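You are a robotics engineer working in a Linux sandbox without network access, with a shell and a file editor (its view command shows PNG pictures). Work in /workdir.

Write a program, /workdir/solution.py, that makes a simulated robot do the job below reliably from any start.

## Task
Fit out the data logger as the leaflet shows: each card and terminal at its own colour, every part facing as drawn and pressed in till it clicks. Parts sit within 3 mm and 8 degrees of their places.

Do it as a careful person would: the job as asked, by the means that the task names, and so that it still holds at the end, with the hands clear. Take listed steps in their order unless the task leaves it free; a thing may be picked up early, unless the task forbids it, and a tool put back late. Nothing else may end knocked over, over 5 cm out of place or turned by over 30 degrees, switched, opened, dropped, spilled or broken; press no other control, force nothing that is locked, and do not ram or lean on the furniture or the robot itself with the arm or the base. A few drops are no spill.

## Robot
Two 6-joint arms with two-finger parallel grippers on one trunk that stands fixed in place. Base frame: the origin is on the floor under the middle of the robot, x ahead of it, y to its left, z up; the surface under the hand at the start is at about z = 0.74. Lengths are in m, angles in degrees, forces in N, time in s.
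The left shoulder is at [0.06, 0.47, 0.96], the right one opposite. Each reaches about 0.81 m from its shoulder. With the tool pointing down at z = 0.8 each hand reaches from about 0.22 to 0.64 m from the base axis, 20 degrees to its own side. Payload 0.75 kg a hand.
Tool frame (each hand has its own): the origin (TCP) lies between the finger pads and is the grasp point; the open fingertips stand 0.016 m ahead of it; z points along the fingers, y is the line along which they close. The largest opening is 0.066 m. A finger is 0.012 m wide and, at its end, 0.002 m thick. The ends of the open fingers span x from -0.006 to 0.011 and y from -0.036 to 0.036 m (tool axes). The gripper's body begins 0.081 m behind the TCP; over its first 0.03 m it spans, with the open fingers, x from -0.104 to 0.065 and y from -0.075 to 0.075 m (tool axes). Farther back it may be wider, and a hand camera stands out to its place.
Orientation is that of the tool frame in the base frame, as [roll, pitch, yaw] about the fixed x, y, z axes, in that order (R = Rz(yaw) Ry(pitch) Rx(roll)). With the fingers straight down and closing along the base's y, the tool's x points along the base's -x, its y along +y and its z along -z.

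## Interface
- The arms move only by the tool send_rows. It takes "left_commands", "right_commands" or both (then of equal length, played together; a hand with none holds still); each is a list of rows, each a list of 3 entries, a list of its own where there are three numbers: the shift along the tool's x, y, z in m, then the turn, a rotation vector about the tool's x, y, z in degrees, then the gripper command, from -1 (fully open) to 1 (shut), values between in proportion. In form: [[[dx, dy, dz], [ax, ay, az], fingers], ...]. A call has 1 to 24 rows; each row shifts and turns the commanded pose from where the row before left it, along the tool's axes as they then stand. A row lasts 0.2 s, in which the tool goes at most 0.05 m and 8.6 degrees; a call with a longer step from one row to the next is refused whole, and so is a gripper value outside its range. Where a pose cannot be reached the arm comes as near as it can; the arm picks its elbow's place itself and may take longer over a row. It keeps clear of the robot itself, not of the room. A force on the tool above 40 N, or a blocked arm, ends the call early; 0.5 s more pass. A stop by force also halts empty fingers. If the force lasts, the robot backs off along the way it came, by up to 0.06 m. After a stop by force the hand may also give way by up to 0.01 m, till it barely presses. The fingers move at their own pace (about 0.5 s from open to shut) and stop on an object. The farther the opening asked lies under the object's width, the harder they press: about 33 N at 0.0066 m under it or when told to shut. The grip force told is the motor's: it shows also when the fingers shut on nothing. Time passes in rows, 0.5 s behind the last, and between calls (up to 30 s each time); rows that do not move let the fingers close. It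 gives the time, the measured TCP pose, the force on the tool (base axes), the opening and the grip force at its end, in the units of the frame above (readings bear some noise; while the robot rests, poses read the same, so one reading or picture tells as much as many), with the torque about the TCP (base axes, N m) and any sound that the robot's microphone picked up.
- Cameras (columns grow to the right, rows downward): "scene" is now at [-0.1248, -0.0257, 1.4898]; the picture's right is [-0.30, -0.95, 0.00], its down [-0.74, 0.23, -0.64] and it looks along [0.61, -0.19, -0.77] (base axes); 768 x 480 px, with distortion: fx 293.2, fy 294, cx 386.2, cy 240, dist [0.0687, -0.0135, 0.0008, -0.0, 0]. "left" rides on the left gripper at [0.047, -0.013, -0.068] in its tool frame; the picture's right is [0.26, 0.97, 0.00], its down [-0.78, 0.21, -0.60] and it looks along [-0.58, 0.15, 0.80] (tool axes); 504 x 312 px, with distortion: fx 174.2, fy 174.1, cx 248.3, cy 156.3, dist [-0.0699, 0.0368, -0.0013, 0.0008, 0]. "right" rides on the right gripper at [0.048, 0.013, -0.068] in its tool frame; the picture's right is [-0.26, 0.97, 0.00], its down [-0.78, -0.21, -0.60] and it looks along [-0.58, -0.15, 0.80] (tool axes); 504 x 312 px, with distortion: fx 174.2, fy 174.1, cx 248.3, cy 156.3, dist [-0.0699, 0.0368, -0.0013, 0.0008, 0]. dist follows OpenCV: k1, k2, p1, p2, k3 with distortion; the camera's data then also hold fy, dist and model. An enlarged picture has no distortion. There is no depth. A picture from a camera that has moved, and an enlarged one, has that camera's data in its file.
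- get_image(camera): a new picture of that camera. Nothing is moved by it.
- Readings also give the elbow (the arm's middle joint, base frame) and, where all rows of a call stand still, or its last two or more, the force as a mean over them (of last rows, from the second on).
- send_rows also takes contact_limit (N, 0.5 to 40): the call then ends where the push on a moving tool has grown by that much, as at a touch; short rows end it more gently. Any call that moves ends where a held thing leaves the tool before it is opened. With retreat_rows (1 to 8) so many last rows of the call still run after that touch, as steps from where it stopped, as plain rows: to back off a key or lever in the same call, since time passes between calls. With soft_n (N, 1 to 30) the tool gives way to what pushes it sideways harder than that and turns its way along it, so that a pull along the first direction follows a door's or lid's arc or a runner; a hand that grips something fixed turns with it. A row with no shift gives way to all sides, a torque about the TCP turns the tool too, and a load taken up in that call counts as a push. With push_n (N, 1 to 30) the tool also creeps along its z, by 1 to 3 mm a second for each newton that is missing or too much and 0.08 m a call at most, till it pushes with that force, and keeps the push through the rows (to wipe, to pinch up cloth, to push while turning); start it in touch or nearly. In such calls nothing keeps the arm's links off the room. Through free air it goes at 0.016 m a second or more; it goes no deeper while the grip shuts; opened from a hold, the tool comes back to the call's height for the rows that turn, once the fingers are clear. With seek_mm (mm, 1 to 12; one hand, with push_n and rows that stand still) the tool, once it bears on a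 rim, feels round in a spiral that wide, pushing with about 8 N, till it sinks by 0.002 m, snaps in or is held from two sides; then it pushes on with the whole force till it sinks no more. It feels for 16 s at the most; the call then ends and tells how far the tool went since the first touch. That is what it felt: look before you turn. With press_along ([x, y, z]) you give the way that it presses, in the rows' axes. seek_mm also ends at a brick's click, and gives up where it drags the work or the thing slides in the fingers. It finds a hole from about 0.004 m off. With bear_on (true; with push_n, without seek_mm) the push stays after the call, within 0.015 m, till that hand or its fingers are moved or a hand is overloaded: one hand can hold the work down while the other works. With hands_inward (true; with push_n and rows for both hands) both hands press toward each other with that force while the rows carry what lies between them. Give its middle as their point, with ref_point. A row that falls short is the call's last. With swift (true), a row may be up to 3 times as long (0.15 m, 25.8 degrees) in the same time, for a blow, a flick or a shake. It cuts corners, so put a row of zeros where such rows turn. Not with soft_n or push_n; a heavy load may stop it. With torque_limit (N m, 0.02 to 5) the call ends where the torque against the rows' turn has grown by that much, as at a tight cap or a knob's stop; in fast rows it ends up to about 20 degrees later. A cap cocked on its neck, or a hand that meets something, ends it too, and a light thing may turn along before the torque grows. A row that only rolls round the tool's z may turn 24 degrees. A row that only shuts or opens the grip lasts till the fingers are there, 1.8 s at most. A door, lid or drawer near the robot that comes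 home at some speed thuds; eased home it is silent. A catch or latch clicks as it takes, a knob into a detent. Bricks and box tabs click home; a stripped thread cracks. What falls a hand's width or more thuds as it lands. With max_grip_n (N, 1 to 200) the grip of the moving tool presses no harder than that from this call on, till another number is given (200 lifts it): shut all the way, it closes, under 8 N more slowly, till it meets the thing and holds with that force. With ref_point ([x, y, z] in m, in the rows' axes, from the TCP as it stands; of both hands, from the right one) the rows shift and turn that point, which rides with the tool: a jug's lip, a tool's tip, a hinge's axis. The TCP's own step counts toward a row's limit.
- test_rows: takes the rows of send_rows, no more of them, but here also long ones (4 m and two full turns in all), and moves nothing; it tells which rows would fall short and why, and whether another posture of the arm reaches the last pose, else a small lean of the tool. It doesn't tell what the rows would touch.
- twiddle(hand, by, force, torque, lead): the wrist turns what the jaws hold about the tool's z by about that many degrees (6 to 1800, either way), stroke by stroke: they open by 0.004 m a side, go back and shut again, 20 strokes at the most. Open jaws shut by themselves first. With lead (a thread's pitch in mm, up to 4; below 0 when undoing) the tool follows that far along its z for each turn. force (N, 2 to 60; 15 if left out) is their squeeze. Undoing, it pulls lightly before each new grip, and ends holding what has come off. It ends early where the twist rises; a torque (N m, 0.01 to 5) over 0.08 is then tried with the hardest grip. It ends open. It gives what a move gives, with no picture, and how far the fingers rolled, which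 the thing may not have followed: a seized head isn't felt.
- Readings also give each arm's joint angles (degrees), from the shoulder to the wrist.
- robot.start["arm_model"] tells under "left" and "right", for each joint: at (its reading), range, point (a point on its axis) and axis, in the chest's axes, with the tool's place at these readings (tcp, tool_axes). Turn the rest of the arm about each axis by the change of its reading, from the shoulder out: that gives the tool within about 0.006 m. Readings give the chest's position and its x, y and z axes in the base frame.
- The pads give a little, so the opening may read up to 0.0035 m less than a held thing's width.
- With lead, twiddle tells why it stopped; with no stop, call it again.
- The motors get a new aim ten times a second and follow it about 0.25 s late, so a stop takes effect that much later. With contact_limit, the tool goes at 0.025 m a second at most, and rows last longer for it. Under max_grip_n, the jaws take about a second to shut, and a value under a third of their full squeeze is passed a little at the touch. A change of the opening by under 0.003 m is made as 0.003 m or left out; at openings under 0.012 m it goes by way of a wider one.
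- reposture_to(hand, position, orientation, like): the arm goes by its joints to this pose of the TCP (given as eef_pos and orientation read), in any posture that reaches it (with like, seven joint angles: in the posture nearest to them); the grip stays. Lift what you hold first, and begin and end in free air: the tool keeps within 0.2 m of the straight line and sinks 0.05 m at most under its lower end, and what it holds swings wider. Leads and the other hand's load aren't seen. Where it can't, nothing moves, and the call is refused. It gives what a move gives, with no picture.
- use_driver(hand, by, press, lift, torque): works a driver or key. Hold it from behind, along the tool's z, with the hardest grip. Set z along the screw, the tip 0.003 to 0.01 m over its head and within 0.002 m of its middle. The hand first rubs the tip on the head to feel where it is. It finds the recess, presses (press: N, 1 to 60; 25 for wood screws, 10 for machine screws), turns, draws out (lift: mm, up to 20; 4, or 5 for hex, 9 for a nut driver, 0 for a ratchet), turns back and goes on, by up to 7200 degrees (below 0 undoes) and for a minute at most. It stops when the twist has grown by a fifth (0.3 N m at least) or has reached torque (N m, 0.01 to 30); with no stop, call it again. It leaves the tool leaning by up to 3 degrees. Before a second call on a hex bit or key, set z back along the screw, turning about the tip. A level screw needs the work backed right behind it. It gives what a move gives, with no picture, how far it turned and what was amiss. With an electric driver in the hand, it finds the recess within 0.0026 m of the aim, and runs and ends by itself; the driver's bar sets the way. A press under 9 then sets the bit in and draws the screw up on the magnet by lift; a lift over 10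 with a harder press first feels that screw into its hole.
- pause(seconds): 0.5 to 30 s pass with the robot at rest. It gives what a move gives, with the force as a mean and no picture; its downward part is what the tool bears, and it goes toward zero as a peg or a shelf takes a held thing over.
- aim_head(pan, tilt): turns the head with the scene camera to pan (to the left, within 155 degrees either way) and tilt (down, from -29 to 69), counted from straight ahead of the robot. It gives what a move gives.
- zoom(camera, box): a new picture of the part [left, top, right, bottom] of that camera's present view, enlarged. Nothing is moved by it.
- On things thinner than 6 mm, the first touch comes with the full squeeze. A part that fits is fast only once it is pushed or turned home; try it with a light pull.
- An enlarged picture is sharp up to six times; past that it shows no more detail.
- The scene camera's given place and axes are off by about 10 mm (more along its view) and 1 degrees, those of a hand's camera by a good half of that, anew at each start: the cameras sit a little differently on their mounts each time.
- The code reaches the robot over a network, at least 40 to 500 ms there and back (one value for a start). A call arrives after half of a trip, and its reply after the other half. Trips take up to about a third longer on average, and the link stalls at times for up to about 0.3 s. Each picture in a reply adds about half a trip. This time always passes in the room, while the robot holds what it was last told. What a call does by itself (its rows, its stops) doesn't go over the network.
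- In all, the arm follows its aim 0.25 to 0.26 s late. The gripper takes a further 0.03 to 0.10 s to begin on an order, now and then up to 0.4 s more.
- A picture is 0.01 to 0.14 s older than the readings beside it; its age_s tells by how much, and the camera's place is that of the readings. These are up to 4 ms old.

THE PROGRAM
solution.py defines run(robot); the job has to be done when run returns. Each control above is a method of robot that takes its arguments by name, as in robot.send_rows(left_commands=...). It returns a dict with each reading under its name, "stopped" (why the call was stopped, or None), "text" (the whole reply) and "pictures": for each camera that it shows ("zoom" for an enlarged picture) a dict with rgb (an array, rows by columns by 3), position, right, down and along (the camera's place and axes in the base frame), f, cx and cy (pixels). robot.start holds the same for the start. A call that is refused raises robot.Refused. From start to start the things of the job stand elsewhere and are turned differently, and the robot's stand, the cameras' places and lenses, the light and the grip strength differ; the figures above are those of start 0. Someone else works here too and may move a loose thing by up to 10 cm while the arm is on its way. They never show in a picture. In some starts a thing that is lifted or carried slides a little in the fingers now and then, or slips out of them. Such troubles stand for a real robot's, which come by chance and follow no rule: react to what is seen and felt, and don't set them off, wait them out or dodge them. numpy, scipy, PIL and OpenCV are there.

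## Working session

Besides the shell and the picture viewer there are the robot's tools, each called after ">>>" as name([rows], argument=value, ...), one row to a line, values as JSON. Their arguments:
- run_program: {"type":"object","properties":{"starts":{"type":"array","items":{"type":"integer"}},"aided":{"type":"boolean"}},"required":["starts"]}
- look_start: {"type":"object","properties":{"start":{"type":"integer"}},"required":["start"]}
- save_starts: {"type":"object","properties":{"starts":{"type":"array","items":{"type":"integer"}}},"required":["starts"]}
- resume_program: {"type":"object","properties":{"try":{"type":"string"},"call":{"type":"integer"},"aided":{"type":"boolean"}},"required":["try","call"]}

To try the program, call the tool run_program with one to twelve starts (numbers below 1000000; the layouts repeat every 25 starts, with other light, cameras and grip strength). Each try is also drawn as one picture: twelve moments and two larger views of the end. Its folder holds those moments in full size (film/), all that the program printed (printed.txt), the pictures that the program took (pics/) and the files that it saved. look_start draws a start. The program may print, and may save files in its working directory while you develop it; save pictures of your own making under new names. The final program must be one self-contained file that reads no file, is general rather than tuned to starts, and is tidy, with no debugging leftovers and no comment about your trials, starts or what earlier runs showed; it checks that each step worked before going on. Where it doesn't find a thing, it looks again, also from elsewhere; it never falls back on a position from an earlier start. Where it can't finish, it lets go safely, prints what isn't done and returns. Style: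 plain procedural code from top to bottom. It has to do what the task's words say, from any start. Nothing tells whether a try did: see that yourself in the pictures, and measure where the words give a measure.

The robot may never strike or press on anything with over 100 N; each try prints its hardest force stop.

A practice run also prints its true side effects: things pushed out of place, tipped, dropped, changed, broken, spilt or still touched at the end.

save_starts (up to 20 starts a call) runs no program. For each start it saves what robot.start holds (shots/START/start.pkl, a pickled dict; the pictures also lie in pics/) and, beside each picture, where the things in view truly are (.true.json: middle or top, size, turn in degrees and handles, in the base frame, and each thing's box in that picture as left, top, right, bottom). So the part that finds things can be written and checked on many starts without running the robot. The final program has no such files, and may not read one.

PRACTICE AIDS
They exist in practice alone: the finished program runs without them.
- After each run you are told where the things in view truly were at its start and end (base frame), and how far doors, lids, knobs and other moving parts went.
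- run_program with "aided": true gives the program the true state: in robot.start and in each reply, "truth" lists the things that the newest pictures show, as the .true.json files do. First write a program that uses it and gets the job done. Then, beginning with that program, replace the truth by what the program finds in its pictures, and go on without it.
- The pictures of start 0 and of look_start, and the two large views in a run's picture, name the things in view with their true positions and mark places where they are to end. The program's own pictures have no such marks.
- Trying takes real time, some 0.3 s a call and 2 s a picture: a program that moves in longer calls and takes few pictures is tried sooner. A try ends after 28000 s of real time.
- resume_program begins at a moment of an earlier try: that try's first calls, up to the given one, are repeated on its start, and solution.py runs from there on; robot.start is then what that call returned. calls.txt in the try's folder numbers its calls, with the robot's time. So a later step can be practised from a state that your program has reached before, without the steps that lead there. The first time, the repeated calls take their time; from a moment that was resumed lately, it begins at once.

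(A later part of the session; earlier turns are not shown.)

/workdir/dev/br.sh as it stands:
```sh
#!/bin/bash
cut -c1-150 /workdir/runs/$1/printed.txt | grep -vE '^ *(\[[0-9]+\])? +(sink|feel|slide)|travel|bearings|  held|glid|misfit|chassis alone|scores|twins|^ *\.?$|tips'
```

```bash
cd /workdir; cat src/g_job.py
```

```text
# ---------------------------------------------------------------- the job

def wake(robot):
    """Clears the view, gauges the cameras and the arms, and finds everything. Tells whether that worked."""
    note_reply(robot.start)
    LENSES.update(robot.start['pictures'])
    for hand, arm in ARMS.items():
        arm['mount'] = inv(arm['read']) @ camera_pose(robot.start['pictures'][hand])
    for hand in SIDE:
        find_mount(robot, hand)
    if not find_chassis(robot):
        return False
    views = wide_views(robot)
    for part in sorted(PARTS, key=lambda part: -norm(TINTS[part['name']])):
        find(robot, part, views)
    for hand, s in SIDE.items():
        for y in (100, 160, 40):
            travel(robot, hand, shift(500, y * s, 940) @ leaning(-20 * s, 45, 180))
            if take_bearings(robot, hand, apply(WORLD['chassis'], (0, 50 * s, 20))):
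                break
        else:
            return False
        park(robot, hand)
    return True


def search(robot, part, closely):
    """Looks for the part with the scene camera; if that fails or is not trusted, also from the hands."""
    track_chassis(robot)
    if find(robot, part) and not closely:
        return True
    seen = part['T']
    spots = [(60, -100, 0), (60, 100, 0), (-60, 0, 0), (-60, -260, 0), (-60, 260, 0), (-220, -120, 0), (-220, 120, 0)]
    for point in ([] if seen is None else [middle_of(part)]) + list(apply(WORLD['chassis'], spots)):
        hand = vantage(robot, point, [(0, 0, 1)], 3.0)
        if hand is not None:
            take_bearings(robot, hand, point, part)
            found = find(robot, part, [hand_view(robot, hand, point, 1.7)])
            park(robot, hand)
            if found:
                return True
    part['T'] = seen
    return seen is not None


def inspect(robot, part):
    """Looks at the part from other sides till it is plain which way it faces. Tells whether it is still there."""
    for _ in range(4):
        if part['margin'] > 6:
            break
        best, rival = part['T'], part['rival']
        same_top = best[:3, 2] @ rival[:3, 2] > 0.7
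        hand = vantage(robot, middle_of(part), [-T[:3, 0] if same_top else T[:3, 2] for T in (best, rival)])
        if hand is None:
            break
        seen = see_loose(robot, hand, part)
        park(robot, hand)
        if seen is None:
            return False
    return True


def holding(hand):
    arm = ARMS[hand]
    return arm['held'] is not None and arm['width'] > arm['held_width'] - 3


def pick(robot, hand, part, grip, skew):
    """Takes the part and lifts it clear. Tells whether that worked."""
    arm, G, width = ARMS[hand], part['grips'][grip], part['widths'][grip]
    planned, opening = part['T'], width + spare_for(skew) + 1
    set_fingers(robot, hand, opening)
    if not travel(robot, hand, shift(z=40) @ skewed(planned @ G, skew)):
        return False
    T = see_loose(robot, hand, part)
    if T is None or apart(T, planned) > 12:
        return False
    tool = skewed(T @ G, skew)
    if joints_for(hand, shift(z=16) @ tool)[2] < 29:
        return False
    sink(robot, hand, shift(z=16) @ tool, [TIP], 9)
    left = sink(robot, hand, tool, [TIP], 4)
    if abs(skew[1]) > 10:
        set_fingers(robot, hand, width + (opening - width) / 2)
        left = sink(robot, hand, shift(z=-2.5) @ tool, [TIP], 2) - 2.5
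    print('  at grip', (apply(tool_now(hand), TIP) - apply(tool, TIP)).round(1), turn_of(tool_now(hand) @ inv(tool)).round(1))  #D
    if left > 4 or not -4 < set_fingers(robot, hand, 0) - width < 2 + norm(skew) / 5:
        print('  width', arm['width'])  #D
        set_fingers(robot, hand, opening)
        glide(robot, hand, 40)
        return False
    print('  gripped', round(arm['width'], 1), 'of', width)  #D
    miss = inv(tool_now(hand)) @ tool
    hold = shift(*apply(miss, TIP) * [1, 0, 1]) @ spin(1, turn_of(miss)[1]) @ shift(*-TIP) @ inv(G)
    arm.update(held=part, held_width=min(arm['width'], width), hold=hold)
    if part['lodged'] and not slide(robot, hand, part['depth'] + 3, 12, PADS, 0.7):
        return False
    glide(robot, hand, 15 if part['lodged'] else 30)
    part.update(T=None, lodged=False)
    if holding(hand):
        see_held(robot, hand)
    return holding(hand)


def aim_for(hand, place, height=0.0):
    """The tool's pose that puts the held part that high over the place; and the part's foot, in the tool's frame."""
    hold, corners = ARMS[hand]['hold'], ARMS[hand]['held']['corners']
    heights = apply(place, corners)[:, 2]
    return shift(z=height) @ place @ inv(hold), apply(hold, corners[heights < heights.min() + 6])


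def check_hold(robot, hand, place):
    """Looks at the held part and its place. Gives how far aside of it the part's foot is, and its corners' heights."""
    take_bearings(robot, hand, place[:3, 3], ARMS[hand]['held'])
    see_held(robot, hand)
    T, foot = aim_for(hand, place)
    print('  misfit', np.round(gap_to(hand, T, foot), 1), turn_of(tool_now(hand) @ ARMS[hand]['hold'] @ inv(place)).round(1))  #D
    return gap_to(hand, T, foot)[0], (apply(tool_now(hand), foot) - apply(T, foot))[:, 2]


def set_down(robot, hand, place):
    """Stands the held part on the table. Tells whether it bears on it."""
    check_hold(robot, hand, place)
    sink(robot, hand, *aim_for(hand, place, 12), 8)
    left = sink(robot, hand, *aim_for(hand, place, -14), 2.5)
    print('  down', np.round(gap_to(hand, *aim_for(hand, place)), 1), ARMS[hand]['force'])  #D
    relax(robot, hand)
    return left < 26


def slant_to(part, T, point):
    """How far aside a push from the point must go for each mm down, to aim at the part's catch and set it upright."""
    way = apply(T, part['catch']) - point
    tilt = T[:2, 2] * np.sign(T[2, 2])
    return np.clip(way[:2] / -way[2] - 6 * tilt, -0.6, 0.6) * (part['name'] in SLOTS)


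def withdraw(robot, hand, place, rim):
    """Draws the held part up out of the place, whose rim is that high. Tells whether it came free."""
    relax(robot, hand)
    way = rim + 3 - gap_to(hand, *aim_for(hand, place))[1]
    if way > 1 and not slide(robot, hand, way, 12, PADS, 0.7):
        return False
    glide(robot, hand, 10)
    return True


def insert(robot, hand, place, home):
    """Leads the held part into the place, and presses it in if that is its home. Tells whether it stands in it.

    After landing on the rim it aims a little aside, first along the camera's sight, where that judges worst. A card
    is aimed a little to its handle's side, since a push on its far corner would swing it in the fingers."""
    arm, part = ARMS[hand], ARMS[hand]['held']
    rim, inner = (part['depth'], 0.6 * part['depth']) if home else (19, 3)
    clicks, presses = WORLD['clicks'], 0
    sight = unit(tool_now(hand)[:3, :3] @ (TIP - arm['mount'][:3, 3]) * [1, 1, 0])
    asides = np.r_[[np.zeros(3)], apply(spin(2, [0, 180, 90, 270]), 1.2 * sight)]
    if part['name'] in SLOTS:
        asides = asides / 2 - 0.7 * place[:3, 0]
    for _ in range(16):
        if not holding(hand) or WORLD['clicks'] > clicks:
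            break
        off, heights = check_hold(robot, hand, place)
        clear = 0 if bearing(hand) else heights.min() - rim
        if clear > 0 and joints_for(hand, aim_for(hand, place, rim)[0])[2] < 29:
            break
        if clear > 13 or clear > 5 and off > 4:
            sink(robot, hand, *aim_for(hand, place, rim + 9), 7)
        elif clear > 2:
            sink(robot, hand, *aim_for(hand, shift(*asides[0]) @ place, rim + 2), 2.5)
            feel(robot, hand, *aim_for(hand, shift(*asides[0]) @ place, inner))
        elif off > 3.5 + rim / 12 or heights.max() > inner + rim / 4:
            asides = np.roll(asides, -1, 0)
            if not withdraw(robot, hand, place, rim):
                return True
        else:
            high = sink(robot, hand, *aim_for(hand, place @ spin(1, 0.5 * (part['name'] in SLOTS))), 2.5)
            print('  sunk to', np.round(gap_to(hand, *aim_for(hand, place)), 1), arm['force'])  #D
            pads = apply(tool_now(hand), PADS)
            if not home or WORLD['clicks'] > clicks:
                relax(robot, hand)
                return True
            slide(robot, hand, -high - 8, 22 + 4 * presses, PADS, 0.4, slant_to(part, place, pads))
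            presses += 1 if norm((apply(place, part['catch']) - pads)[:2]) < 38 else 3
            if WORLD['clicks'] > clicks or presses > 2 or not slide(robot, hand, 9, 12, PADS, 0.7):
                return True
    if WORLD['clicks'] == clicks and holding(hand):
        withdraw(robot, hand, place, rim)
    return WORLD['clicks'] > clicks


def put(robot, hand, place):
    """Takes the held part to the place, to stay there. Tells whether it rests there."""
    part = ARMS[hand]['held']
    seat = seat_of(part, place)
    if not holding(hand) or not travel(robot, hand, aim_for(hand, place, 28 + part['depth'] * (seat is not None))[0]):
        return False
    if seat is None:
        return set_down(robot, hand, place)
    return insert(robot, hand, seat, is_home(part, seat))


def let_go(robot, hand):
    """Opens the fingers a little and takes them up and off the part."""
    arm, part = ARMS[hand], ARMS[hand]['held']
    part.update(T=None, votes=[])
    if holding(hand):
        T = tool_now(hand) @ arm['hold']
        part.update(T=T, lodged=seat_of(part, T) is not None, votes=[(T, min(part['margin'], 8))])
    arm['held'] = None
    set_fingers(robot, hand, arm['width'] + 10)
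    glide(robot, hand, 35)


def move(robot, part, shunned, early=False):
    """Takes the part one move nearer to its home. Tells whether there is a way."""
    step = plan(part, shunned, early)
    if step is None:
        return False
    hand, grip, skew, place = step
    origin = part['T']
    if not pick(robot, hand, part, grip, skew):
        shunned.append((hand, grip))
    elif not put(robot, hand, place) and holding(hand):
        shunned.append((hand, grip))
        if not put(robot, hand, origin):
            sink(robot, hand, shift(z=-190) @ tool_now(hand), [TIP], 4)
            relax(robot, hand)
    if ARMS[hand]['held']:
        let_go(robot, hand)
    park(robot, hand)
    return True


def drag(robot, bar):
    """Drags the bar with a fingertip, if no grip reaches it where it lies. Tells whether it set about that."""
    step, planned = plan_drag(bar), bar['T']
    if step is None:
        return False
    point, way, after, hand, T, tip = step
    set_fingers(robot, hand, 50)
    seen = see_loose(robot, hand, bar) if travel(robot, hand, shift(*point + [0, 0, 30]) @ T) else None
    if seen is not None:
        T = shift(*apply(seen @ inv(planned), point)) @ T
        set_fingers(robot, hand, 0)
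        sink(robot, hand, shift(z=4) @ T, [tip], 6)
        sink(robot, hand, shift(z=-12) @ T, [tip], 2.5)
        tow(robot, hand, way)
        glide(robot, hand, 30)
        bar['T'] = after
    park(robot, hand)
    return True


def press_home(robot, part):
    """Presses on a part that stands in its home with the tips of the shut fingers."""
    clicks = WORLD['clicks']
    for point in apply(WORLD['chassis'] @ part['homes'][0], part['presses']):
        cost, hand, T, tip = fingertips_at(height_maps(), [point + [0, 0, 12]], 0)
        T = shift(*point) @ T
        set_fingers(robot, hand, 0)
        if np.isfinite(cost) and travel(robot, hand, shift(z=part['depth'] + 20) @ T):
            take_bearings(robot, hand, point, part)
            sink(robot, hand, shift(z=10) @ T, [tip], 6)
            high = sink(robot, hand, shift(z=-3) @ T, [tip], 2.5)
            print('  touched', hand, (apply(tool_now(hand), tip) - point).round(1), T[:3, 2].round(2))  #D
            if WORLD['clicks'] == clicks:
                slide(robot, hand, -high - 4, 30, tip, 0.25, slant_to(part, part['T'], point))
            glide(robot, hand, 30)
        park(robot, hand)
        if WORLD['clicks'] > clicks:
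            return


def is_home(part, seat):
    return seat is not None and norm(WORLD['chassis'] @ np.array(part['homes']) - seat, axis=(1, 2)).min() < 1


def at_home(part):
    """Whether the part stands in its home, fully or part way."""
    seat = None if part['T'] is None else seat_of(part, part['T'])
    return is_home(part, seat) and (part is not RETAINER or apart(seat, part['T']) < 2)


def fit_part(robot, part):
    """Takes the part home, by as many moves as that needs, and notes whether it has clicked in."""
    clicks, shunned, presses, misses = WORLD['clicks'], [], 0, 0
    for _ in range(10):
        checkpoint()  #D
        if not search(robot, part, misses > 1):
            return
        before = middle_of(part)
        if at_home(part) and presses < 2:
            presses += 1
            press_home(robot, part)
        elif part is RETAINER and not part['lodged'] and drag(robot, part):
            presses = 0
        elif inspect(robot, part):
            presses = 0
            if not move(robot, part, shunned):
                if misses > 1:
                    return
                misses += 1
        if part['T'] is not None and is_home(part, seat_of(part, part['T'])) and WORLD['clicks'] > clicks:
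            part.update(T=seat_of(part, part['T']), done=True)
            return
        misses = misses + 1 if part['T'] is not None and norm(middle_of(part) - before) < 3 and not presses else 0


def behind_chassis(part):
    """Whether the part lies where the fitted cards would bar the way to it."""
    x, y, _ = (0, 0, 0) if part['T'] is None else apply(inv(WORLD['chassis']), middle_of(part))
    return x > 68 and abs(y) < 140 and not part['lodged']


def run(robot):
    ready = wake(robot)
    for part in PARTS * 3:
        if ready and behind_chassis(part) and search(robot, part, False) and behind_chassis(part):
            move(robot, part, [], early=True)
    for step in (PARTS[:4], PARTS[4:5], PARTS[5:6], PARTS[6:]):
        for part in step * 2:
            if ready and not part['done']:
                print('==', part['name'])  #D
                fit_part(robot, part)
        ready = all(part['done'] for part in step)
    for hand in SIDE:
        set_fingers(robot, hand, 66)
    left = [part['name'] for part in PARTS if not part['done']]
    print('Not done: ' + ', '.join(left) if left else 'All parts have clicked into their places.')
```

>>> run_program(starts=[30,45,26,27,28,29])

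```text
start 30: the program ran to its end; ended at 1307 s after 1069 calls; force stops 0; side effects: none; picture: runs/039_start30/film.png
truly, at the start (base frame, m): power card middle [0.543, 0.137, 0.785], turned -90.0 degrees; processor card middle [0.543, 0.217, 0.785], turned -90.0 degrees; input card middle [0.543, 0.097, 0.785], turned -90.0 degrees; memory card middle [0.543, 0.177, 0.785], turned -90.0 degrees; card retainer middle [0.666, -0.269, 0.75], turned 100.0 degrees; radio module middle [0.52, -0.282, 0.76], turned 178.0 degrees; two way terminal middle [0.398, -0.217, 0.747], turned -39.0 degrees; three way terminal middle [0.436, -0.146, 0.754], turned 179.0 degrees; four way terminal middle [0.34, -0.211, 0.746], turned 88.0 degrees; logger chassis middle [0.543, -0.045, 0.793], turned -90.0 degrees; logger assembly jig middle [0.535, -0.045, 0.755], turned -90.0 degrees
truly, at the end (base frame, m): power card middle [0.564, 0.016, 0.807], turned -90.0 degrees; processor card middle [0.564, -0.012, 0.807], turned -90.0 degrees; input card middle [0.564, -0.04, 0.807], turned -90.0 degrees; memory card middle [0.564, -0.068, 0.807], turned -90.0 degrees; card retainer middle [0.588, -0.026, 0.836], turned -90.0 degrees; radio module middle [0.572, -0.122, 0.795], turned -90.0 degrees; two way terminal middle [0.494, 0.016, 0.782], turned -90.0 degrees; three way terminal middle [0.494, -0.028, 0.782], turned -90.0 degrees; four way terminal middle [0.494, -0.08, 0.782], turned -90.0 degrees; red work t-shirt middle [0.527, -0.512, 0.784], its own corners (two of the hem, then the upper outer ends) [[0.433, -0.52, 0.743], [0.537, -0.494, 0.742], [0.446, -0.637, 0.752], [0.459, -0.453, 0.741]], the middle of its top edge [0.636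, -0.544, 0.744], 12% lying open
                                                                                                                                                                                                                                                                                                                                                                                                                                                                                                                                                                                                                                                                                                                                                                                                                                                                                                                                                                                                                                                                                                                                                                                                                                                                                                                                                                                                                                                                                                                                                                                                                                                                                                                                                                                                                                                                                                                                                                                                                                                                                                                                                                                                                                                                                                                                                                                                                                                               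                                                                                       .
cpu 183 pictures 185 calls 1069 not done []

start 45: the program ran to its end; ended at 2204 s after 1484 calls; force stops 0; side effects: none; picture: runs/039_start45/film.png
truly, at the start (base frame, m): power card middle [0.543, 0.187, 0.785], turned -90.0 degrees; processor card middle [0.543, 0.267, 0.785], turned -90.0 degrees; input card middle [0.543, 0.147, 0.785], turned -90.0 degrees; memory card middle [0.543, 0.227, 0.785], turned -90.0 degrees; card retainer middle [0.657, -0.15, 0.752], turned 100.0 degrees; radio module middle [0.544, -0.279, 0.76], turned -42.0 degrees; two way terminal middle [0.307, -0.077, 0.746], turned -13.0 degrees; three way terminal middle [0.364, -0.116, 0.746], turned 131.0 degrees; four way terminal middle [0.416, -0.245, 0.754], turned 23.0 degrees; logger chassis middle [0.543, 0.005, 0.793], turned -90.0 degrees; logger assembly jig middle [0.535, 0.005, 0.755], turned -90.0 degrees
truly, at the end (base frame, m): power card middle [0.565, 0.064, 0.807], turned -90.0 degrees; processor card middle [0.565, 0.036, 0.807], turned -90.0 degrees; input card middle [0.565, 0.009, 0.807], turned -90.0 degrees; memory card middle [0.565, -0.019, 0.807], turned -90.0 degrees; card retainer middle [0.589, 0.023, 0.836], turned 90.0 degrees; radio module middle [0.573, -0.073, 0.795], turned -90.0 degrees; two way terminal middle [0.495, 0.065, 0.782], turned -90.0 degrees; three way terminal middle [0.495, 0.021, 0.782], turned -90.0 degrees; four way terminal middle [0.495, -0.031, 0.782], turned -90.0 degrees; red work t-shirt middle [0.527, -0.462, 0.784], its own corners (two of the hem, then the upper outer ends) [[0.433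, -0.47, 0.743], [0.537, -0.444, 0.742], [0.446, -0.587, 0.752], [0.459, -0.403, 0.741]], the middle of its top edge [0.636, -0.494, 0.744], 12% lying open
                                                                                                                                                                                                                                                                                                                                                                                                                                                                                                                                                                                                                                                                                                                                                                                                                                                                                                                                                                                                                                                                                                                                                                                                                                                                                                                                                                                                                                                                                                                                                                                                                                                                                                                                                                                                                                                                                                                                                                                                                                                                                                                                                                                                                                                                                                                                    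                                                                                                                                                                                                                  .
cpu 277 pictures 263 calls 1484 not done []

start 26: the program ran to its end; ended at 1333 s after 1118 calls; force stops 0; side effects: none; picture: runs/039_start26/film.png
truly, at the start (base frame, m): power card middle [0.543, 0.187, 0.785], turned -90.0 degrees; processor card middle [0.543, 0.267, 0.785], turned -90.0 degrees; input card middle [0.543, 0.147, 0.785], turned -90.0 degrees; memory card middle [0.543, 0.227, 0.785], turned -90.0 degrees; card retainer middle [0.652, -0.186, 0.753], turned -77.0 degrees; radio module middle [0.645, -0.318, 0.752], turned -79.0 degrees; two way terminal middle [0.435, -0.209, 0.754], turned -17.0 degrees; three way terminal middle [0.455, -0.064, 0.754], turned -84.0 degrees; four way terminal middle [0.438, -0.272, 0.754], turned 99.0 degrees; red work t-shirt middle [0.527, -0.462, 0.784], its own corners (two of the hem, then the upper outer ends) [[0.434, -0.47, 0.743], [0.537, -0.444, 0.742], [0.446, -0.587, 0.752], [0.459, -0.403, 0.741]], the middle of its top edge [0.636, -0.493, 0.744], 12% lying open; logger chassis middle [0.543, 0.005, 0.793], turned -90.0 degrees; yellow bench cloth middle [0.737, 0.695, 0.764], its own corners [[0.802, 0.723, 0.742], [0.807, 0.635, 0.761], [0.679, 0.621, 0.754], [0.803, 0.806, 0.741]], 17% lying open; logger assembly jig middle [0.535, 0.005, 0.755], turned -90.0 degrees
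truly, at the end (base frame, m): power card middle [0.565, 0.065, 0.807], turned -90.0 degrees; processor card middle [0.565, 0.038, 0.807], turned -89.0 degrees; input card middle [0.565, 0.009, 0.808], turned -90.0 degrees; memory card middle [0.565, -0.019, 0.807], turned -90.0 degrees; card retainer middle [0.589, 0.024, 0.836], turned -90.0 degrees; radio module middle [0.573, -0.072, 0.795], turned -89.0 degrees; two way terminal middle [0.495, 0.066, 0.782], turned -90.0 degrees; three way terminal middle [0.495, 0.022, 0.782], turned -89.0 degrees; four way terminal middle [0.495, -0.03, 0.782], turned -90.0 degrees; red work t-shirt middle [0.527, -0.462, 0.784], its own corners (two of the hem, then the upper outer ends) [[0.434, -0.47, 0.743], [0.537, -0.444, 0.742], [0.446, -0.587, 0.752], [0.459, -0.403, 0.741]], the middle of its top edge [0.636, -0.493, 0.744], 12% lying open
                                                                                                                                                                                                                                                                                                                                                                                                                                                                                                                                                                                                                                                                                                                                                                                                                                                                                                                                                                                                                                                                                                                                                                                                                                                                                                                                                                                                                                                                                                                                                      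                                                                                                                                                                                                                                                                                                                                                                                                                                                                                                                                                                                                                                                                                                                                                                                                                                                                                                                                                                                                .
cpu 160 pictures 186 calls 1118 not done []

start 27: the program ran to its end; ended at 1623 s after 1202 calls; force stops 0; side effects: none; picture: runs/039_start27/film.png
truly, at the start (base frame, m): power card middle [0.543, 0.187, 0.785], turned -90.0 degrees; processor card middle [0.543, 0.267, 0.785], turned -90.0 degrees; input card middle [0.543, 0.147, 0.785], turned -90.0 degrees; memory card middle [0.543, 0.227, 0.785], turned -90.0 degrees; card retainer middle [0.643, -0.235, 0.753], turned 178.0 degrees; radio module middle [0.435, 0.116, 0.76], turned -34.0 degrees; two way terminal middle [0.456, -0.119, 0.754], turned -101.0 degrees; three way terminal middle [0.421, -0.092, 0.754], turned 76.0 degrees; four way terminal middle [0.458, -0.236, 0.754], turned -73.0 degrees; yellow bench cloth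 middle [0.738, 0.695, 0.764], its own corners [[0.802, 0.723, 0.742], [0.807, 0.635, 0.761], [0.679, 0.621, 0.754], [0.803, 0.806, 0.741]], 17% lying open; logger chassis middle [0.543, 0.005, 0.793], turned -90.0 degrees
truly, at the end (base frame, m): power card middle [0.565, 0.065, 0.807], turned -90.0 degrees; processor card middle [0.565, 0.037, 0.807], turned -90.0 degrees; input card middle [0.565, 0.01, 0.808], turned -90.0 degrees; memory card middle [0.565, -0.018, 0.807], turned -90.0 degrees; card retainer middle [0.589, 0.024, 0.836], turned -90.0 degrees; radio module middle [0.573, -0.072, 0.795], turned -90.0 degrees; two way terminal middle [0.495, 0.066, 0.782], turned -89.0 degrees; three way terminal middle [0.495, 0.022, 0.782], turned -90.0 degrees; four way terminal middle [0.495, -0.03, 0.782], turned -90.0 degrees; red work t-shirt middle [0.527, -0.462, 0.784], its own corners (two of the hem, then the upper outer ends) [[0.433, -0.47, 0.743], [0.537, -0.444, 0.742], [0.446, -0.587, 0.752], [0.459, -0.403, 0.741]], the middle of its top edge [0.636, -0.494, 0.744], 12% lying open
                                                                                                                                                                                                                                                                                                                                                                                                                                                                                                                                                                                                                                                                                                                                                                                                                                                                                                                                                                                                                                                                                                                                                                                                                                                                                                                        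                                                                                                                                                                                                                                                                                                                                                                                                                                                                                                                                                                                                                                                                                                                                                                                                                                                                                                                                                                                                                                                                                                                                                                                                                              .
cpu 187 pictures 211 calls 1202 not done []

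start 28: the program ran to its end; ended at 879 s after 716 calls; force stops 0; side effects: none; picture: runs/039_start28/film.png
truly, at the start (base frame, m): power card middle [0.543, 0.137, 0.785], turned -90.0 degrees; processor card middle [0.543, 0.217, 0.785], turned -90.0 degrees; input card middle [0.543, 0.097, 0.785], turned -90.0 degrees; memory card middle [0.543, 0.177, 0.785], turned -90.0 degrees; card retainer middle [0.597, -0.302, 0.753], turned -153.0 degrees; radio module middle [0.683, -0.072, 0.764], turned 4.0 degrees; two way terminal middle [0.453, -0.251, 0.754], turned 16.0 degrees; three way terminal middle [0.423, -0.215, 0.754], turned -102.0 degrees; four way terminal middle [0.43, -0.334, 0.754], turned -45.0 degrees; red work t-shirt middle [0.527, -0.512, 0.784], its own corners (two of the hem, then the upper outer ends) [[0.433, -0.52, 0.743], [0.537, -0.494, 0.742], [0.446, -0.637, 0.752], [0.459, -0.453, 0.741]], the middle of its top edge [0.636, -0.544, 0.744], 12% lying open; yellow bench cloth middle [0.738, 0.645, 0.764], its own corners [[0.802, 0.673, 0.742], [0.807, 0.585, 0.761], [0.679, 0.571, 0.754], [0.803, 0.756, 0.741]], 17% lying open; logger chassis middle [0.543, -0.045, 0.793], turned -90.0 degrees; logger assembly jig middle [0.535, -0.045, 0.755], turned -90.0 degrees
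truly, at the end (base frame, m): power card middle [0.564, 0.016, 0.808], turned -91.0 degrees; processor card middle [0.564, -0.012, 0.807], turned -90.0 degrees; input card middle [0.564, -0.039, 0.807], turned -90.0 degrees; memory card middle [0.564, -0.068, 0.807], turned -90.0 degrees; card retainer middle [0.588, -0.026, 0.836], turned -90.0 degrees; radio module middle [0.7, -0.072, 0.765], turned 2.0 degrees; two way terminal middle [0.453, -0.251, 0.754], turned 16.0 degrees; three way terminal middle [0.424, -0.215, 0.754], turned -102.0 degrees; four way terminal middle [0.431, -0.334, 0.754], turned -45.0 degrees; red work t-shirt middle [0.527, -0.512, 0.784], its own corners (two of the hem, then the upper outer ends) [[0.433, -0.52, 0.743], [0.537, -0.494, 0.742], [0.446, -0.637, 0.752], [0.459, -0.453, 0.741]], the middle of its top edge [0.636, -0.544, 0.744], 12% lying open
                                                                                                                                                                                                                                                                                                                                                                                                                                                                                                                                                                                                                                                                                                                                                                                                                                                                                                                                                                                                                                                                                                                                                                                                                                                                                                                                                                                                                                                                                                                                                    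                                                                                                                                                                                                                                                                                                                                                                                                                                                                                                                                                                                                                                                                                                                                                                                                                                                                                                                      .
cpu 166 pictures 135 calls 716 not done ['radio module', 'two way terminal', 'three way terminal', 'four way terminal']

start 29: the program ran to its end; ended at 1929 s after 1215 calls; force stops 0; side effects: none; picture: runs/039_start29/film.png
truly, at the start (base frame, m): power card middle [0.543, 0.187, 0.785], turned -90.0 degrees; processor card middle [0.543, 0.267, 0.785], turned -90.0 degrees; input card middle [0.543, 0.147, 0.785], turned -90.0 degrees; memory card middle [0.543, 0.227, 0.785], turned -90.0 degrees; card retainer middle [0.595, -0.227, 0.753], turned -38.0 degrees; radio module middle [0.392, 0.099, 0.764], turned 160.0 degrees; two way terminal middle [0.448, -0.211, 0.754], turned -112.0 degrees; three way terminal middle [0.418, -0.129, 0.754], turned 57.0 degrees; four way terminal middle [0.431, -0.265, 0.754], turned -175.0 degrees; logger chassis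 middle [0.543, 0.005, 0.793], turned -90.0 degrees; logger assembly jig middle [0.535, 0.005, 0.755], turned -90.0 degrees; red work t-shirt middle [0.527, -0.462, 0.784], its own corners (two of the hem, then the upper outer ends) [[0.434, -0.47, 0.743], [0.537, -0.444, 0.742], [0.446, -0.587, 0.752], [0.459, -0.403, 0.741]], the middle of its top edge [0.636, -0.493, 0.744], 12% lying open
truly, at the end (base frame, m): power card middle [0.564, 0.066, 0.807], turned -90.0 degrees; processor card middle [0.564, 0.038, 0.807], turned -90.0 degrees; input card middle [0.564, 0.01, 0.807], turned -90.0 degrees; memory card middle [0.564, -0.018, 0.808], turned -90.0 degrees; card retainer middle [0.576, 0.025, 0.837], turned 89.0 degrees; radio module middle [0.392, 0.099, 0.764], turned 160.0 degrees; two way terminal middle [0.449, -0.212, 0.754], turned -112.0 degrees; three way terminal middle [0.418, -0.129, 0.754], turned 56.0 degrees; four way terminal middle [0.432, -0.266, 0.754], turned -175.0 degrees; red work t-shirt middle [0.527, -0.462, 0.784], its own corners (two of the hem, then the upper outer ends) [[0.434, -0.47, 0.743], [0.537, -0.444, 0.742], [0.446, -0.587, 0.752], [0.459, -0.403, 0.741]], the middle of its top edge [0.636, -0.493, 0.744], 12% lying open
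                                                                                                                                                                                                                                                                                                                                                                                                                                                                                                                                                                                                                                                                                                                                                                                                                                                                                                                                                                                                                                                                                                                                                                                                                                                                                                                                                                                                                                                                                                                                                                                                                                                                                                                                                                                                                                                                                                                                                                                                                                                                                                                                                                                                                                                                                                                                                                                                                                                        .
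cpu 475 pictures 319 calls 1215 not done ['card retainer', 'radio module', 'two way terminal', 'three way terminal', 'four way terminal']
```

```bash
cd /workdir; dev/br.sh 039_start28 | tail -80
```

```text
  gripped 12.8 of 14
  slid 28.2 of 27.7 effort 0 [ 3.2  2.7 -4.1] [ 0.4 -0.6]
  heard snap
  sunk to [1.  1.1] [-1.7  0.3  9. ]
== input card
-- call 255 cpu 111
  found input card 0.67 [529.1 118.8 796.4] [-0.  0.  1.] True inf
  plan input card 12.1 0.9 (0, 0) [555.  39. 776.]
 [186]  seen [ 0.  -0.7  2.  -0.1  0.2 -0.1] [0.77] 0.74
  at grip [-0.1  0.1 -0.4] [0.5 0.3 0.3]
  gripped 12.9 of 14
  slid 27.9 of 27.7 effort 0 [ 1.7 -2.7 -4.2] [-0.2 -0.5]
  sunk to [ 0.9 -2.6] [-2.1  1.9  2.1]
-- call 320 cpu 116
  found input card 0.62 [547.9  38.4 818.6] [1. 1. 1.] True inf
  plan input card 4.7 2.2 (0, 0) home
 [202]  seen [ 0.6 -0.4  0.7  0.1 -2.  -0.3] [0.71] 0.67
  at grip [-0.6 -0.4 -2.5] [-1.1  0.8 -0.9]
  gripped 12.9 of 14
  slid 36.6 of 27.7 effort 0 [ 0.5  1.5 -3.1] [1.4 0.3]
  heard snap
  sunk to [ 1.8 -0. ] [-7.  -4.   9.7]
== processor card
-- call 408 cpu 121
  found processor card 0.73 [527.5 239.1 795.7] [-0. -0.  1.] True inf
  plan processor card 5.8 2.0 (0, 0) home
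 [219]  seen [-0.5 -0.5  1.5 -0.1 -0.3  0.3] [0.75] 0.77
  at grip [-0.3 -0.5 -0.7] [0.1 0.3 0.2]
  gripped 12.9 of 14
  slid 27.7 of 27.7 effort 0 [ 3.1 -3.6 -4.6] [ 0.7 -0.1]
  sunk to [1.  4.9] [-3.8  1.3  8.7]
  heard snap
  slid -4.0 of -13.1 effort 6.8 [-2.5  2.9  8.2] [0.  0.3]
== power card
-- call 496 cpu 126
  found power card 0.71 [528.4 158.6 796.6] [-0.  0.  1.] True inf
  plan power card 4.3 1.7 (0, 0) home
 [235]  seen [-0.2 -0.4  0.2  0.2 -0.   0.2] [0.76] 0.8
  at grip [-0.1  0.3 -0.6] [0.2 0.4 0.2]
  gripped 12.8 of 14
  slid 28.4 of 27.7 effort 0 [ 2.8 -3.1 -4.9] [ 0.1 -0.2]
  sunk to [ 0.4 19.8] [-5.3  3.3  6.2]
  heard snap
  slid -18.1 of -27.6 effort 6.5 [-3.4  3.6  9.5] [-0.5  0.7]
== card retainer
-- call 588 cpu 131
  found card retainer 0.7 [ 595.9 -279.5  753.3] [ -0.  -1. -61.] False inf
  drag? cost 0.0
  plan card retainer 11.0 0.0 (0, 0) [ 340. -150.  740.]
 [255]  seen [-2.8 -2.6 -5.4 -3.1 -0.4 -0.1] [0.8] 0.77
  at grip [-0.5 -0.2 -0.2] [-0.5  1.2 -0.1]
  gripped 12.9 of 14
  down [ 0.9 -2.4] [-0.6 -2.4  6. ]
-- call 630 cpu 134
  found card retainer 0.79 [ 341.8 -151.2  745.3] [-0.  0. -1.] False inf
  drag? cost 0.0
  plan card retainer 5.9 2.4 (0, 0) home
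 [263]  seen [-7.9  3.  -3.8  0.5  5.   1.2] [0.88] 0.85
  at grip [ 1.5 -0.3  1. ] [-0.   0.1  0.3]
  gripped 12.9 of 14
  heard snap
  sunk to [0.5 1.4] [-10.   -5.4   7.4]
== radio module
-- call 690 cpu 139
  found radio module 0.69 [687.6 -47.  754.1] [32. 35. 86.] False inf
  plan radio module inf inf (0, 0) home
-- call 692 cpu 146
  found radio module 0.7 [687.3 -47.1 754.4] [31. 35. 86.] False inf
  found radio module 0.68 [686.2 -44.  754.1] [32. 34. 88.] False inf
  plan radio module inf inf (0, 0) home
== radio module
-- call 702 cpu 154
  found radio module 0.68 [687.4 -47.  754.3] [32. 34. 87.] False inf
  plan radio module inf inf (0, 0) home
-- call 704 cpu 160
  found radio module 0.7 [687.4 -47.  754.3] [32. 34. 86.] False inf
  found radio module 0.69 [685.7 -43.6 754.2] [32. 34. 88.] False inf
  plan radio module inf inf (0, 0) home
Not done: radio module, two way terminal, three way terminal, four way terminal
cpu 166 pictures 135 calls 716 not done ['radio module', 'two way terminal', 'three way terminal', 'four way terminal']
```

```bash
cd /workdir; cat src/f_plan.py
```

```text
# ---------------------------------------------------------------- planning

CELL = 2.0
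CORNER = np.array([0.0, -900.0])
SLICES = np.array([16, 12, 8, 4, 0, -5, -10, -16, -23, -30, -37, -45, -52])
FINGER = np.array([(np.interp(z, [-52, -43, -35, 16], x), np.interp(z, [-52, -35, 16], y), z) for z in SLICES
                   for x in ([-28, -25, -20, -2.3], [2.6] * 4, [32, 28, 20, 7.5]) for y in ([6, 5, 0], [25, 24, 1.8])])
SKEWS = list(product((0, -15, 15, -28, 28, -42, 42), (0, -10, 10, -20, 20, -32, 32)))
BODY = np.array([(x, y, z) for x in (-24, 0, 24) for y in range(-75, 76, 15) for z in (-81, -111)]
                + [(x, y, z) for x in (-55, -80, -104) for y in (-24, 0, 24) for z in (-100, -135)]
                + [(x, y, z) for x, z in ((42, -74), (54, -66), (65, -84), (45, -110)) for y in (-20, 0, 20)], float)


def height_maps(but=None, grow=(3, 9, 35)):
    """How high things stand round each place: for the fingers, for the gripper's body and for the arm."""
    chassis = WORLD['chassis']
    clutter = [box(-110, 100, -900, -385, 0, 140), box(-110, 400, 480, 900, 0, 150), box(195, 400, -900, 900, 0, 280)]
    shapes = moved(standing_shapes(but) + clutter, chassis) + loose_shapes(but) + [box(0, 205, -900, 900, 0, 858)]
    heights = np.full((900, 480), TABLE, np.float32)
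    for s in sorted(shapes, key=lambda s: s['corners'][:, 2].max()):
        outline = cv2.convexHull(((s['corners'][:, :2] - CORNER) / CELL * 16).astype(np.int32))
        cv2.fillConvexPoly(heights, outline, float(s['corners'][:, 2].max()), shift=4)
    return [cv2.dilate(heights, cv2.getStructuringElement(cv2.MORPH_ELLIPSE, (n, n))) for n in grow]


def above(heights, P):
    cells = ((P[..., :2] - CORNER) / CELL + 0.5).astype(int)
    return P[..., 2] - heights[cells[..., 1].clip(0, 899), cells[..., 0].clip(0, 479)]


def room(maps, hand, q, opening):
    """How far the fingers, and how far the rest of the arm, are above what lies under them, for many postures."""
    tools = tool_at(hand, q)
    P = apply(tools, np.r_[FINGER, FINGER * [1, -1, 1]])
    P += np.repeat([0.5, -0.5], len(FINGER))[:, None] * (tools[:, :3, 1] * np.reshape(opening, (-1, 1)))[:, None]
    links = np.concatenate([apply(frames(hand, q)[3], [(0, 0, 0), (0, 0, -70), (0, 0, -140)]),
                            apply(tools, [(0, 0, -150)])], 1)
    body = np.minimum(above(maps[1], apply(tools, BODY)).min(1), above(maps[2], links).min(1) - 35)
    return above(maps[0], P).min(1), body


def strain(maps, hand, tools, openings):
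    """How awkward each tool pose is for the arm, coming straight down to it; inf where it won't do."""
    cost = np.full(len(tools), np.inf)
    index = np.flatnonzero(tools[:, 2, 2] < -0.3)
    q, high = joints_for(hand, tools[index]), joints_for(hand, shift(z=25) @ tools[index])
    good = (np.minimum(q, high) > LOW + [6, 6, 18, 8, 13, 8]) & (np.maximum(q, high) < HIGH - [8, 3, 8, 8, 8, 8])
    good = (good & (np.abs(q - high) < 60)).all(1)
    index, q = index[good], q[good]
    if len(index):
        openings = np.broadcast_to(openings, len(tools))[index]
        fingers, body = room(maps, hand, q, openings)
        fingers = np.minimum(fingers, room(maps, hand, q, np.maximum(openings - 10, 0))[0])
        lean = np.degrees(np.arccos(-tools[index, 2, 2].clip(-1, 1)))
        excess = np.array([lean / 50, (lean - 52) / 7, (q[:, 1] - 60) / 6, (62 - q[:, 2]) / 20, (46 - q[:, 2]) / 6,
                           (30 - q[:, 4]) / 20, (15 - body) / 12, (4 - fingers) / 5])
        cost[index] = np.where((fingers > 0.4) & (body > 3), (excess.clip(0) ** 2).sum(0), np.inf)
    return cost


def skewed(tools, skew):
    """The tool poses turned about their fingertips: by one angle round the plumb line and by another out of level."""
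    turns = Rotation.from_rotvec([0, 0, skew[0]] + skew[1] * np.cross(tools[..., :3, 1], [0, 0, 1]), degrees=True)
    tips = apply(tools, TIP)
    return pose(turns.as_matrix(), tips - turns.apply(tips) + [0, 0, abs(skew[1]) / 12]) @ tools


def spare_for(skew):
    """By how much the fingers open wider than the part."""
    return 12 + abs(skew[0]) / 2 + abs(skew[1]) / 6


def grip_costs(part, maps, T, spare, skew=(0, 0)):
    """For each hand and each grip, the cost of holding the part at T with the fingers opening by spare.

    The hand's camera sees too little of the part if it looks straight down or nearly level."""
    level = np.flatnonzero(np.abs(part['grips'][:, :3, 1] @ T[2, :3]) < 0.4)
    costs = np.full((2, len(part['grips'])), np.inf)
    for k, hand in enumerate(SIDE):
        if len(level):
            tools = skewed(T @ part['grips'][level], skew)
            sight = np.degrees(np.arccos(tools[:, 2, :3] @ unit(ARMS[hand]['mount'][:3, 3] - TIP)))
            costs[k, level] = strain(maps, hand, tools, np.minimum(part['widths'][level] + spare, 66))
            costs[k, level] += np.maximum((22 - sight) / 10, (sight - 60) / 14).clip(0) ** 2
    unsure = abs(skew[0]) / 6 + abs(skew[1]) / 6 + (part['widths'] * skew[1] / 290) ** 4
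    return (costs + part['costs'] / 2 + unsure).ravel()


def occupant(place, part):
    """The part, be it this one or another, that stands where this one would be at the place; or None."""
    return next((other for other in PARTS if other['T'] is not None
                 and norm(middle_of(other) - middle_of(part, place)) < 21), None)


def resting_places(part, maps):
    """Poses in which the part may be set down on the way, and what each adds to the cost."""
    places, is_card = [], part['name'] in SLOTS
    if is_card:
        places = [(T, 0) for T in WORLD['chassis'] @ CARD_PLACES if occupant(T, part) is None]
    for x, y in ((320, 0), (330, 60), (330, -60), (340, -150), (340, -250), (340, 150)):
        for rest in part['rests'][:1 if part is RETAINER else 3]:
            for T in shift(x, y, TABLE) @ spin(2, np.arange(0, 360, 30)) @ rest:
                P = apply(T, part['corners'])
                if (P[:, 2] - above(maps[2], P) < TABLE + 1).all():
                    places.append((T, 8 * is_card))
    return places


def plan(part, shunned, early=False):
    """The first move of the best way home for the part: hand, grip, its skew and where to. Early, it stops on the way.

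    A skewed grip reaches farther, since the closing fingers turn the part, but it is too unsure to go home with."""
    maps = height_maps(part)
    places = list(WORLD['chassis'] @ np.array(part['homes']))
    homes = len(places)
    skews = SKEWS[:1] if part['lodged'] else SKEWS
    start = np.array([grip_costs(part, maps, part['T'], spare_for(skew), skew) for skew in skews])
    for hand, grip in shunned:
        alike = np.abs(part['grips'] - part['grips'][grip])[:, :3, :3].max((1, 2)) < 0.3
        start[:, list(SIDE).index(hand) * len(alike) + np.flatnonzero(alike)] += 2
    onward = 1.5 * np.array([grip_costs(part, maps, T, 6) for T in places])
    if (occupant(places[0], part) or part) is not part:
        return None
    if early or (start[0] + onward).min() > 7:
        stops = resting_places(part, maps)
        places += [T for T, _ in stops]
        costs = np.array([grip_costs(part, maps, T, 12) + extra / 2 for T, extra in stops]).reshape(-1, start.shape[1])
        left = np.full(len(costs), np.inf)
        for _ in range(3):
            left = 5 + (costs + np.r_[onward, costs + left[:, None]].min(0)).min(1)
        onward = np.r_[onward, costs + left[:, None]]
    total = onward + np.r_[[start[0] + (np.inf if early else 0)] * homes, np.tile(start.min(0), (len(places) - homes, 1))]
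    place, choice = np.unravel_index(total.argmin(), total.shape)
    skew = skews[start[:, choice].argmin() if place >= homes else 0]
    print('  plan', part['name'], total.min().round(1), start[:, choice].min().round(1), skew, 'home' if place < homes else places[place][:3, 3].round())  #D
    if np.isinf(total.min()):
        return None
    side, grip = divmod(choice, len(part['grips']))
    print('   ', list(SIDE)[side], 'tips', apply(part['grips'][grip], TIP).round(), 'closing', part['grips'][grip][:3, 1].round(), 'along', (part['T'] @ part['grips'][grip])[:3, 2].round(2), (places[place] @ part['grips'][grip])[:3, 2].round(2), 'x up', (part['T'] @ part['grips'][grip])[2, 0].round(2))  #D
    return list(SIDE)[side], grip, skew, places[place]


def fingertips_at(maps, points, least_lean):
    """The cost, the hand and the tool's pose that best bring a corner of the shut fingertips to each of the points;
    and that corner, which the pose has at the origin."""
    tools = np.concatenate([leaning(np.arange(0, 360, 15), lean, flip)
                            for lean in range(least_lean, 61, 10) for flip in (0, 180)])
    tips = np.where(tools[:, 2, :1] < 0, [7.5, 0, 16], [-2.3, 0, 16])
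    tools[:, :3, 3] = -np.einsum('nij,nj->ni', tools[:, :3, :3], tips)
    costs = np.array([np.mean([strain(maps, hand, shift(*point) @ tools, 0) for point in points], 0) for hand in SIDE])
    side, k = np.unravel_index(costs.argmin(), costs.shape)
    return costs.min(), list(SIDE)[side], tools[k], tips[k]


def on_edge(bar):
    return abs(bar['T'][2, 2]) < 0.6


def drags(bar):
    """Where a fingertip can bear on the bar, the way it may go from there, and the poses that the bar passes through.

    Lying flat, the bar is towed by one of its holes and trails behind. On its narrow side, it is toppled."""
    T, middle, found = bar['T'], middle_of(bar), []
    for end in (-1, 1):
        heading = np.degrees(np.arctan2(end * T[1, 1], end * T[0, 1]))
        if on_edge(bar):
            for way in 20 * spin(2, [heading - 90, heading + 90])[:, :3, 0]:
                fallen = shift(*middle + 0.6 * way) @ spin(2, heading - 90) @ shift(z=-1)
                found.append((middle + 45 * end * T[:3, 1] + [0, 0, 7], way, fallen[None]))
            continue
        hole = middle + 66 * end * T[:3, 1] + 5 * np.sign(T[2, 2]) * T[:3, 2]
        for angle, length in product(range(-90, 91, 10), (50, 80, 110, 140)):
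            way, gone = spin(2, heading + angle)[:3, 0], np.linspace(0, length, 7)
            lag = 2 * np.degrees(np.arctan(np.tan(np.radians(angle) / 2) * np.exp(-gone / 100)))
            passed = pose(spin(2, heading + angle - lag - 90)[:, :3, :3], hole + np.outer(gone, way))
            found.append((hole, length * way, passed @ shift(0, -66, -10)))
    return found


def plan_drag(bar):
    """Where the bar lies out of the grips' reach, the drag that helps most: its point, its way, the bar's pose after
    it, and the hand with its tool's pose and fingertip. Else None."""
    maps = height_maps(bar)
    ground = cv2.erode(maps[0], np.ones((5, 5)))
    sole = np.c_[np.tile([-7, 7], 15), np.repeat(np.linspace(-73, 73, 15), 2), np.zeros(30)]
    best = min(grip_costs(bar, maps, bar['T'], spare_for(skew), skew).min() for skew in SKEWS[:5]), None
    print('  drag? cost', round(best[0], 1))  #D
    for point, way, passed in drags(bar) if best[0] > 7 else []:
        gaps = above(ground, apply(passed, sole)).min(1)
        if gaps.min() > min(gaps[0], 0) - 3.5 and gaps[-1] > -4:
            T = shift(z=-gaps[-1]) @ passed[-1]
            cost = min(20, *[grip_costs(bar, maps, T, spare_for(skew), skew).min() for skew in SKEWS[:5]])
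            effort, *finger = fingertips_at(maps, point + [0, 0, 2] + [0 * way, way], 45 if on_edge(bar) else 30)
            effort += on_edge(bar) * max(way @ finger[1][:3, 2], 0)  # a finger that leans over the bar holds it up
            best = min(best, (cost + effort / 2 + norm(way) / 200, (point, way, T, *finger)), key=first_of)
    if best[1]: print('  drag', round(best[0], 1), best[1][0].round(), best[1][1].round(), best[1][4][:3, 2].round(2))  #D
    return best[1]


def shortfall(maps, hand, route):
    """By how much the arm and what it holds come too near to things at worst, on a route of joint angles.

    Passing close beside a tall thing counts for a little."""
    arm = ARMS[hand]
    q = np.concatenate([route[:1]] + [between(hand, a, b, 8) for a, b in zip(route, route[1:])])
    tools, points = tool_at(hand, q), TIP[None]
    if arm['held']:
        points = apply(arm['hold'], np.linspace(arm['held']['middle'], arm['held']['corners'][::3], 4).reshape(-1, 3))
    near, far = (above(heights, apply(tools, points)).min(1) for heights in maps[1:])
    clear = np.array([np.min([*room(maps, hand, q, arm['width'])] + [near] * bool(arm['held']), 0), far])
    way = np.r_[0, np.cumsum(norm(np.diff(tools[:, :3, 3], axis=0), axis=1))]
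    wanted = np.minimum([[35], [10]], np.minimum(clear[:, :1] + way / 3, clear[:, -1:] + (way[-1] - way) / 3) - 4)
    return (wanted - clear).max(1).clip(0) @ [1, 0.1]


def route_to(hand, goal, least):
    """Joint angles that lead to the goal by way of two lifted postures; None if there is no room for any."""
    start, maps, routes = ARMS[hand]['q'], height_maps(ARMS[hand]['held']), []
    lifts = [(lift, bend * lift) for lift in (0, 5, 11, 20, 32) if lift >= least for bend in (0, 0.7)[:1 + (lift > 5)]]
    for pair in sorted(product(lifts, lifts), key=lambda pair: np.sum(np.multiply(pair, [1, 0.2]))):
        route = np.array([start, start, goal, goal])
        share = np.clip((route[1:3, 1] + 32) / (np.array(pair)[:, 0] + 1e-6), 0, 1)
        route[1:3, 1:3] += share[:, None] * pair * [-1, 1]
        routes.append((shortfall(maps, hand, route), route))
        if routes[-1][0] < 1:
            break
    short, route = min(routes, key=first_of)
    print('  travel', hand, goal.round(), 'lift', (route[1:3, 1:3] - route[[0, 3], 1:3]).round().ravel(), 'short', round(short, 1))  #D
    if short < 25:
        return [q for a, b in zip(route, route[1:])
                for q in np.linspace(a, b, int(np.ceil((np.abs(b - a) / [45, 45, 45, 90, 90, 120]).max())) + 1)[1:]]


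def travel(robot, hand, T):
    """Takes the tool to T over whatever stands in the way, by a higher route if one fails. Tells if it is there."""
    goal = joints_for(hand, T)
    if ((goal > LOW) & (goal < HIGH + 4)).all():
        for least in (0, 11, 20):
            anchor(robot, hand)
            route = route_to(hand, goal, least)
            if route is None:
                break
            if all(jump(robot, hand, q) for q in route):
                return True
    return False


def park(robot, hand):
    """Takes the arm out of the other's way and out of the scene camera's view."""
    for _ in range(3):
        if travel(robot, hand, shift(310, 480 * SIDE[hand], 1030) @ leaning(0, 0)):
            return
        glide(robot, hand, 50)


def vantage(robot, point, facings, distance=1.0):
    """Takes a hand's camera to where it sees the point, from along one of the facings if it can. Gives the hand."""
    tools = np.concatenate([leaning(np.arange(0, 360, 15), lean, flip) for lean in (0, 20, 40) for flip in (0, 180)])
    tools = shift(*point) @ tools @ shift(46 * distance, 0, -70 * distance)
    maps, options = height_maps(), []
    for hand, arm in ARMS.items():
        sight = unit((tools @ arm['mount'])[:, :3, 3] - point)
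        costs = strain(maps, hand, shift(z=-20) @ tools, 66) + np.abs(joints_for(hand, tools)[:, 5]) / 150
        costs += 20 * np.maximum(0.6 - (sight @ np.transpose(facings)).max(1), 0)
        options.append((costs.min(), hand, tools[costs.argmin()]))
    cost, hand, T = min(options, key=lambda option: option[0])
    set_fingers(robot, hand, 66)
    return hand if np.isfinite(cost) and travel(robot, hand, T) else None
```

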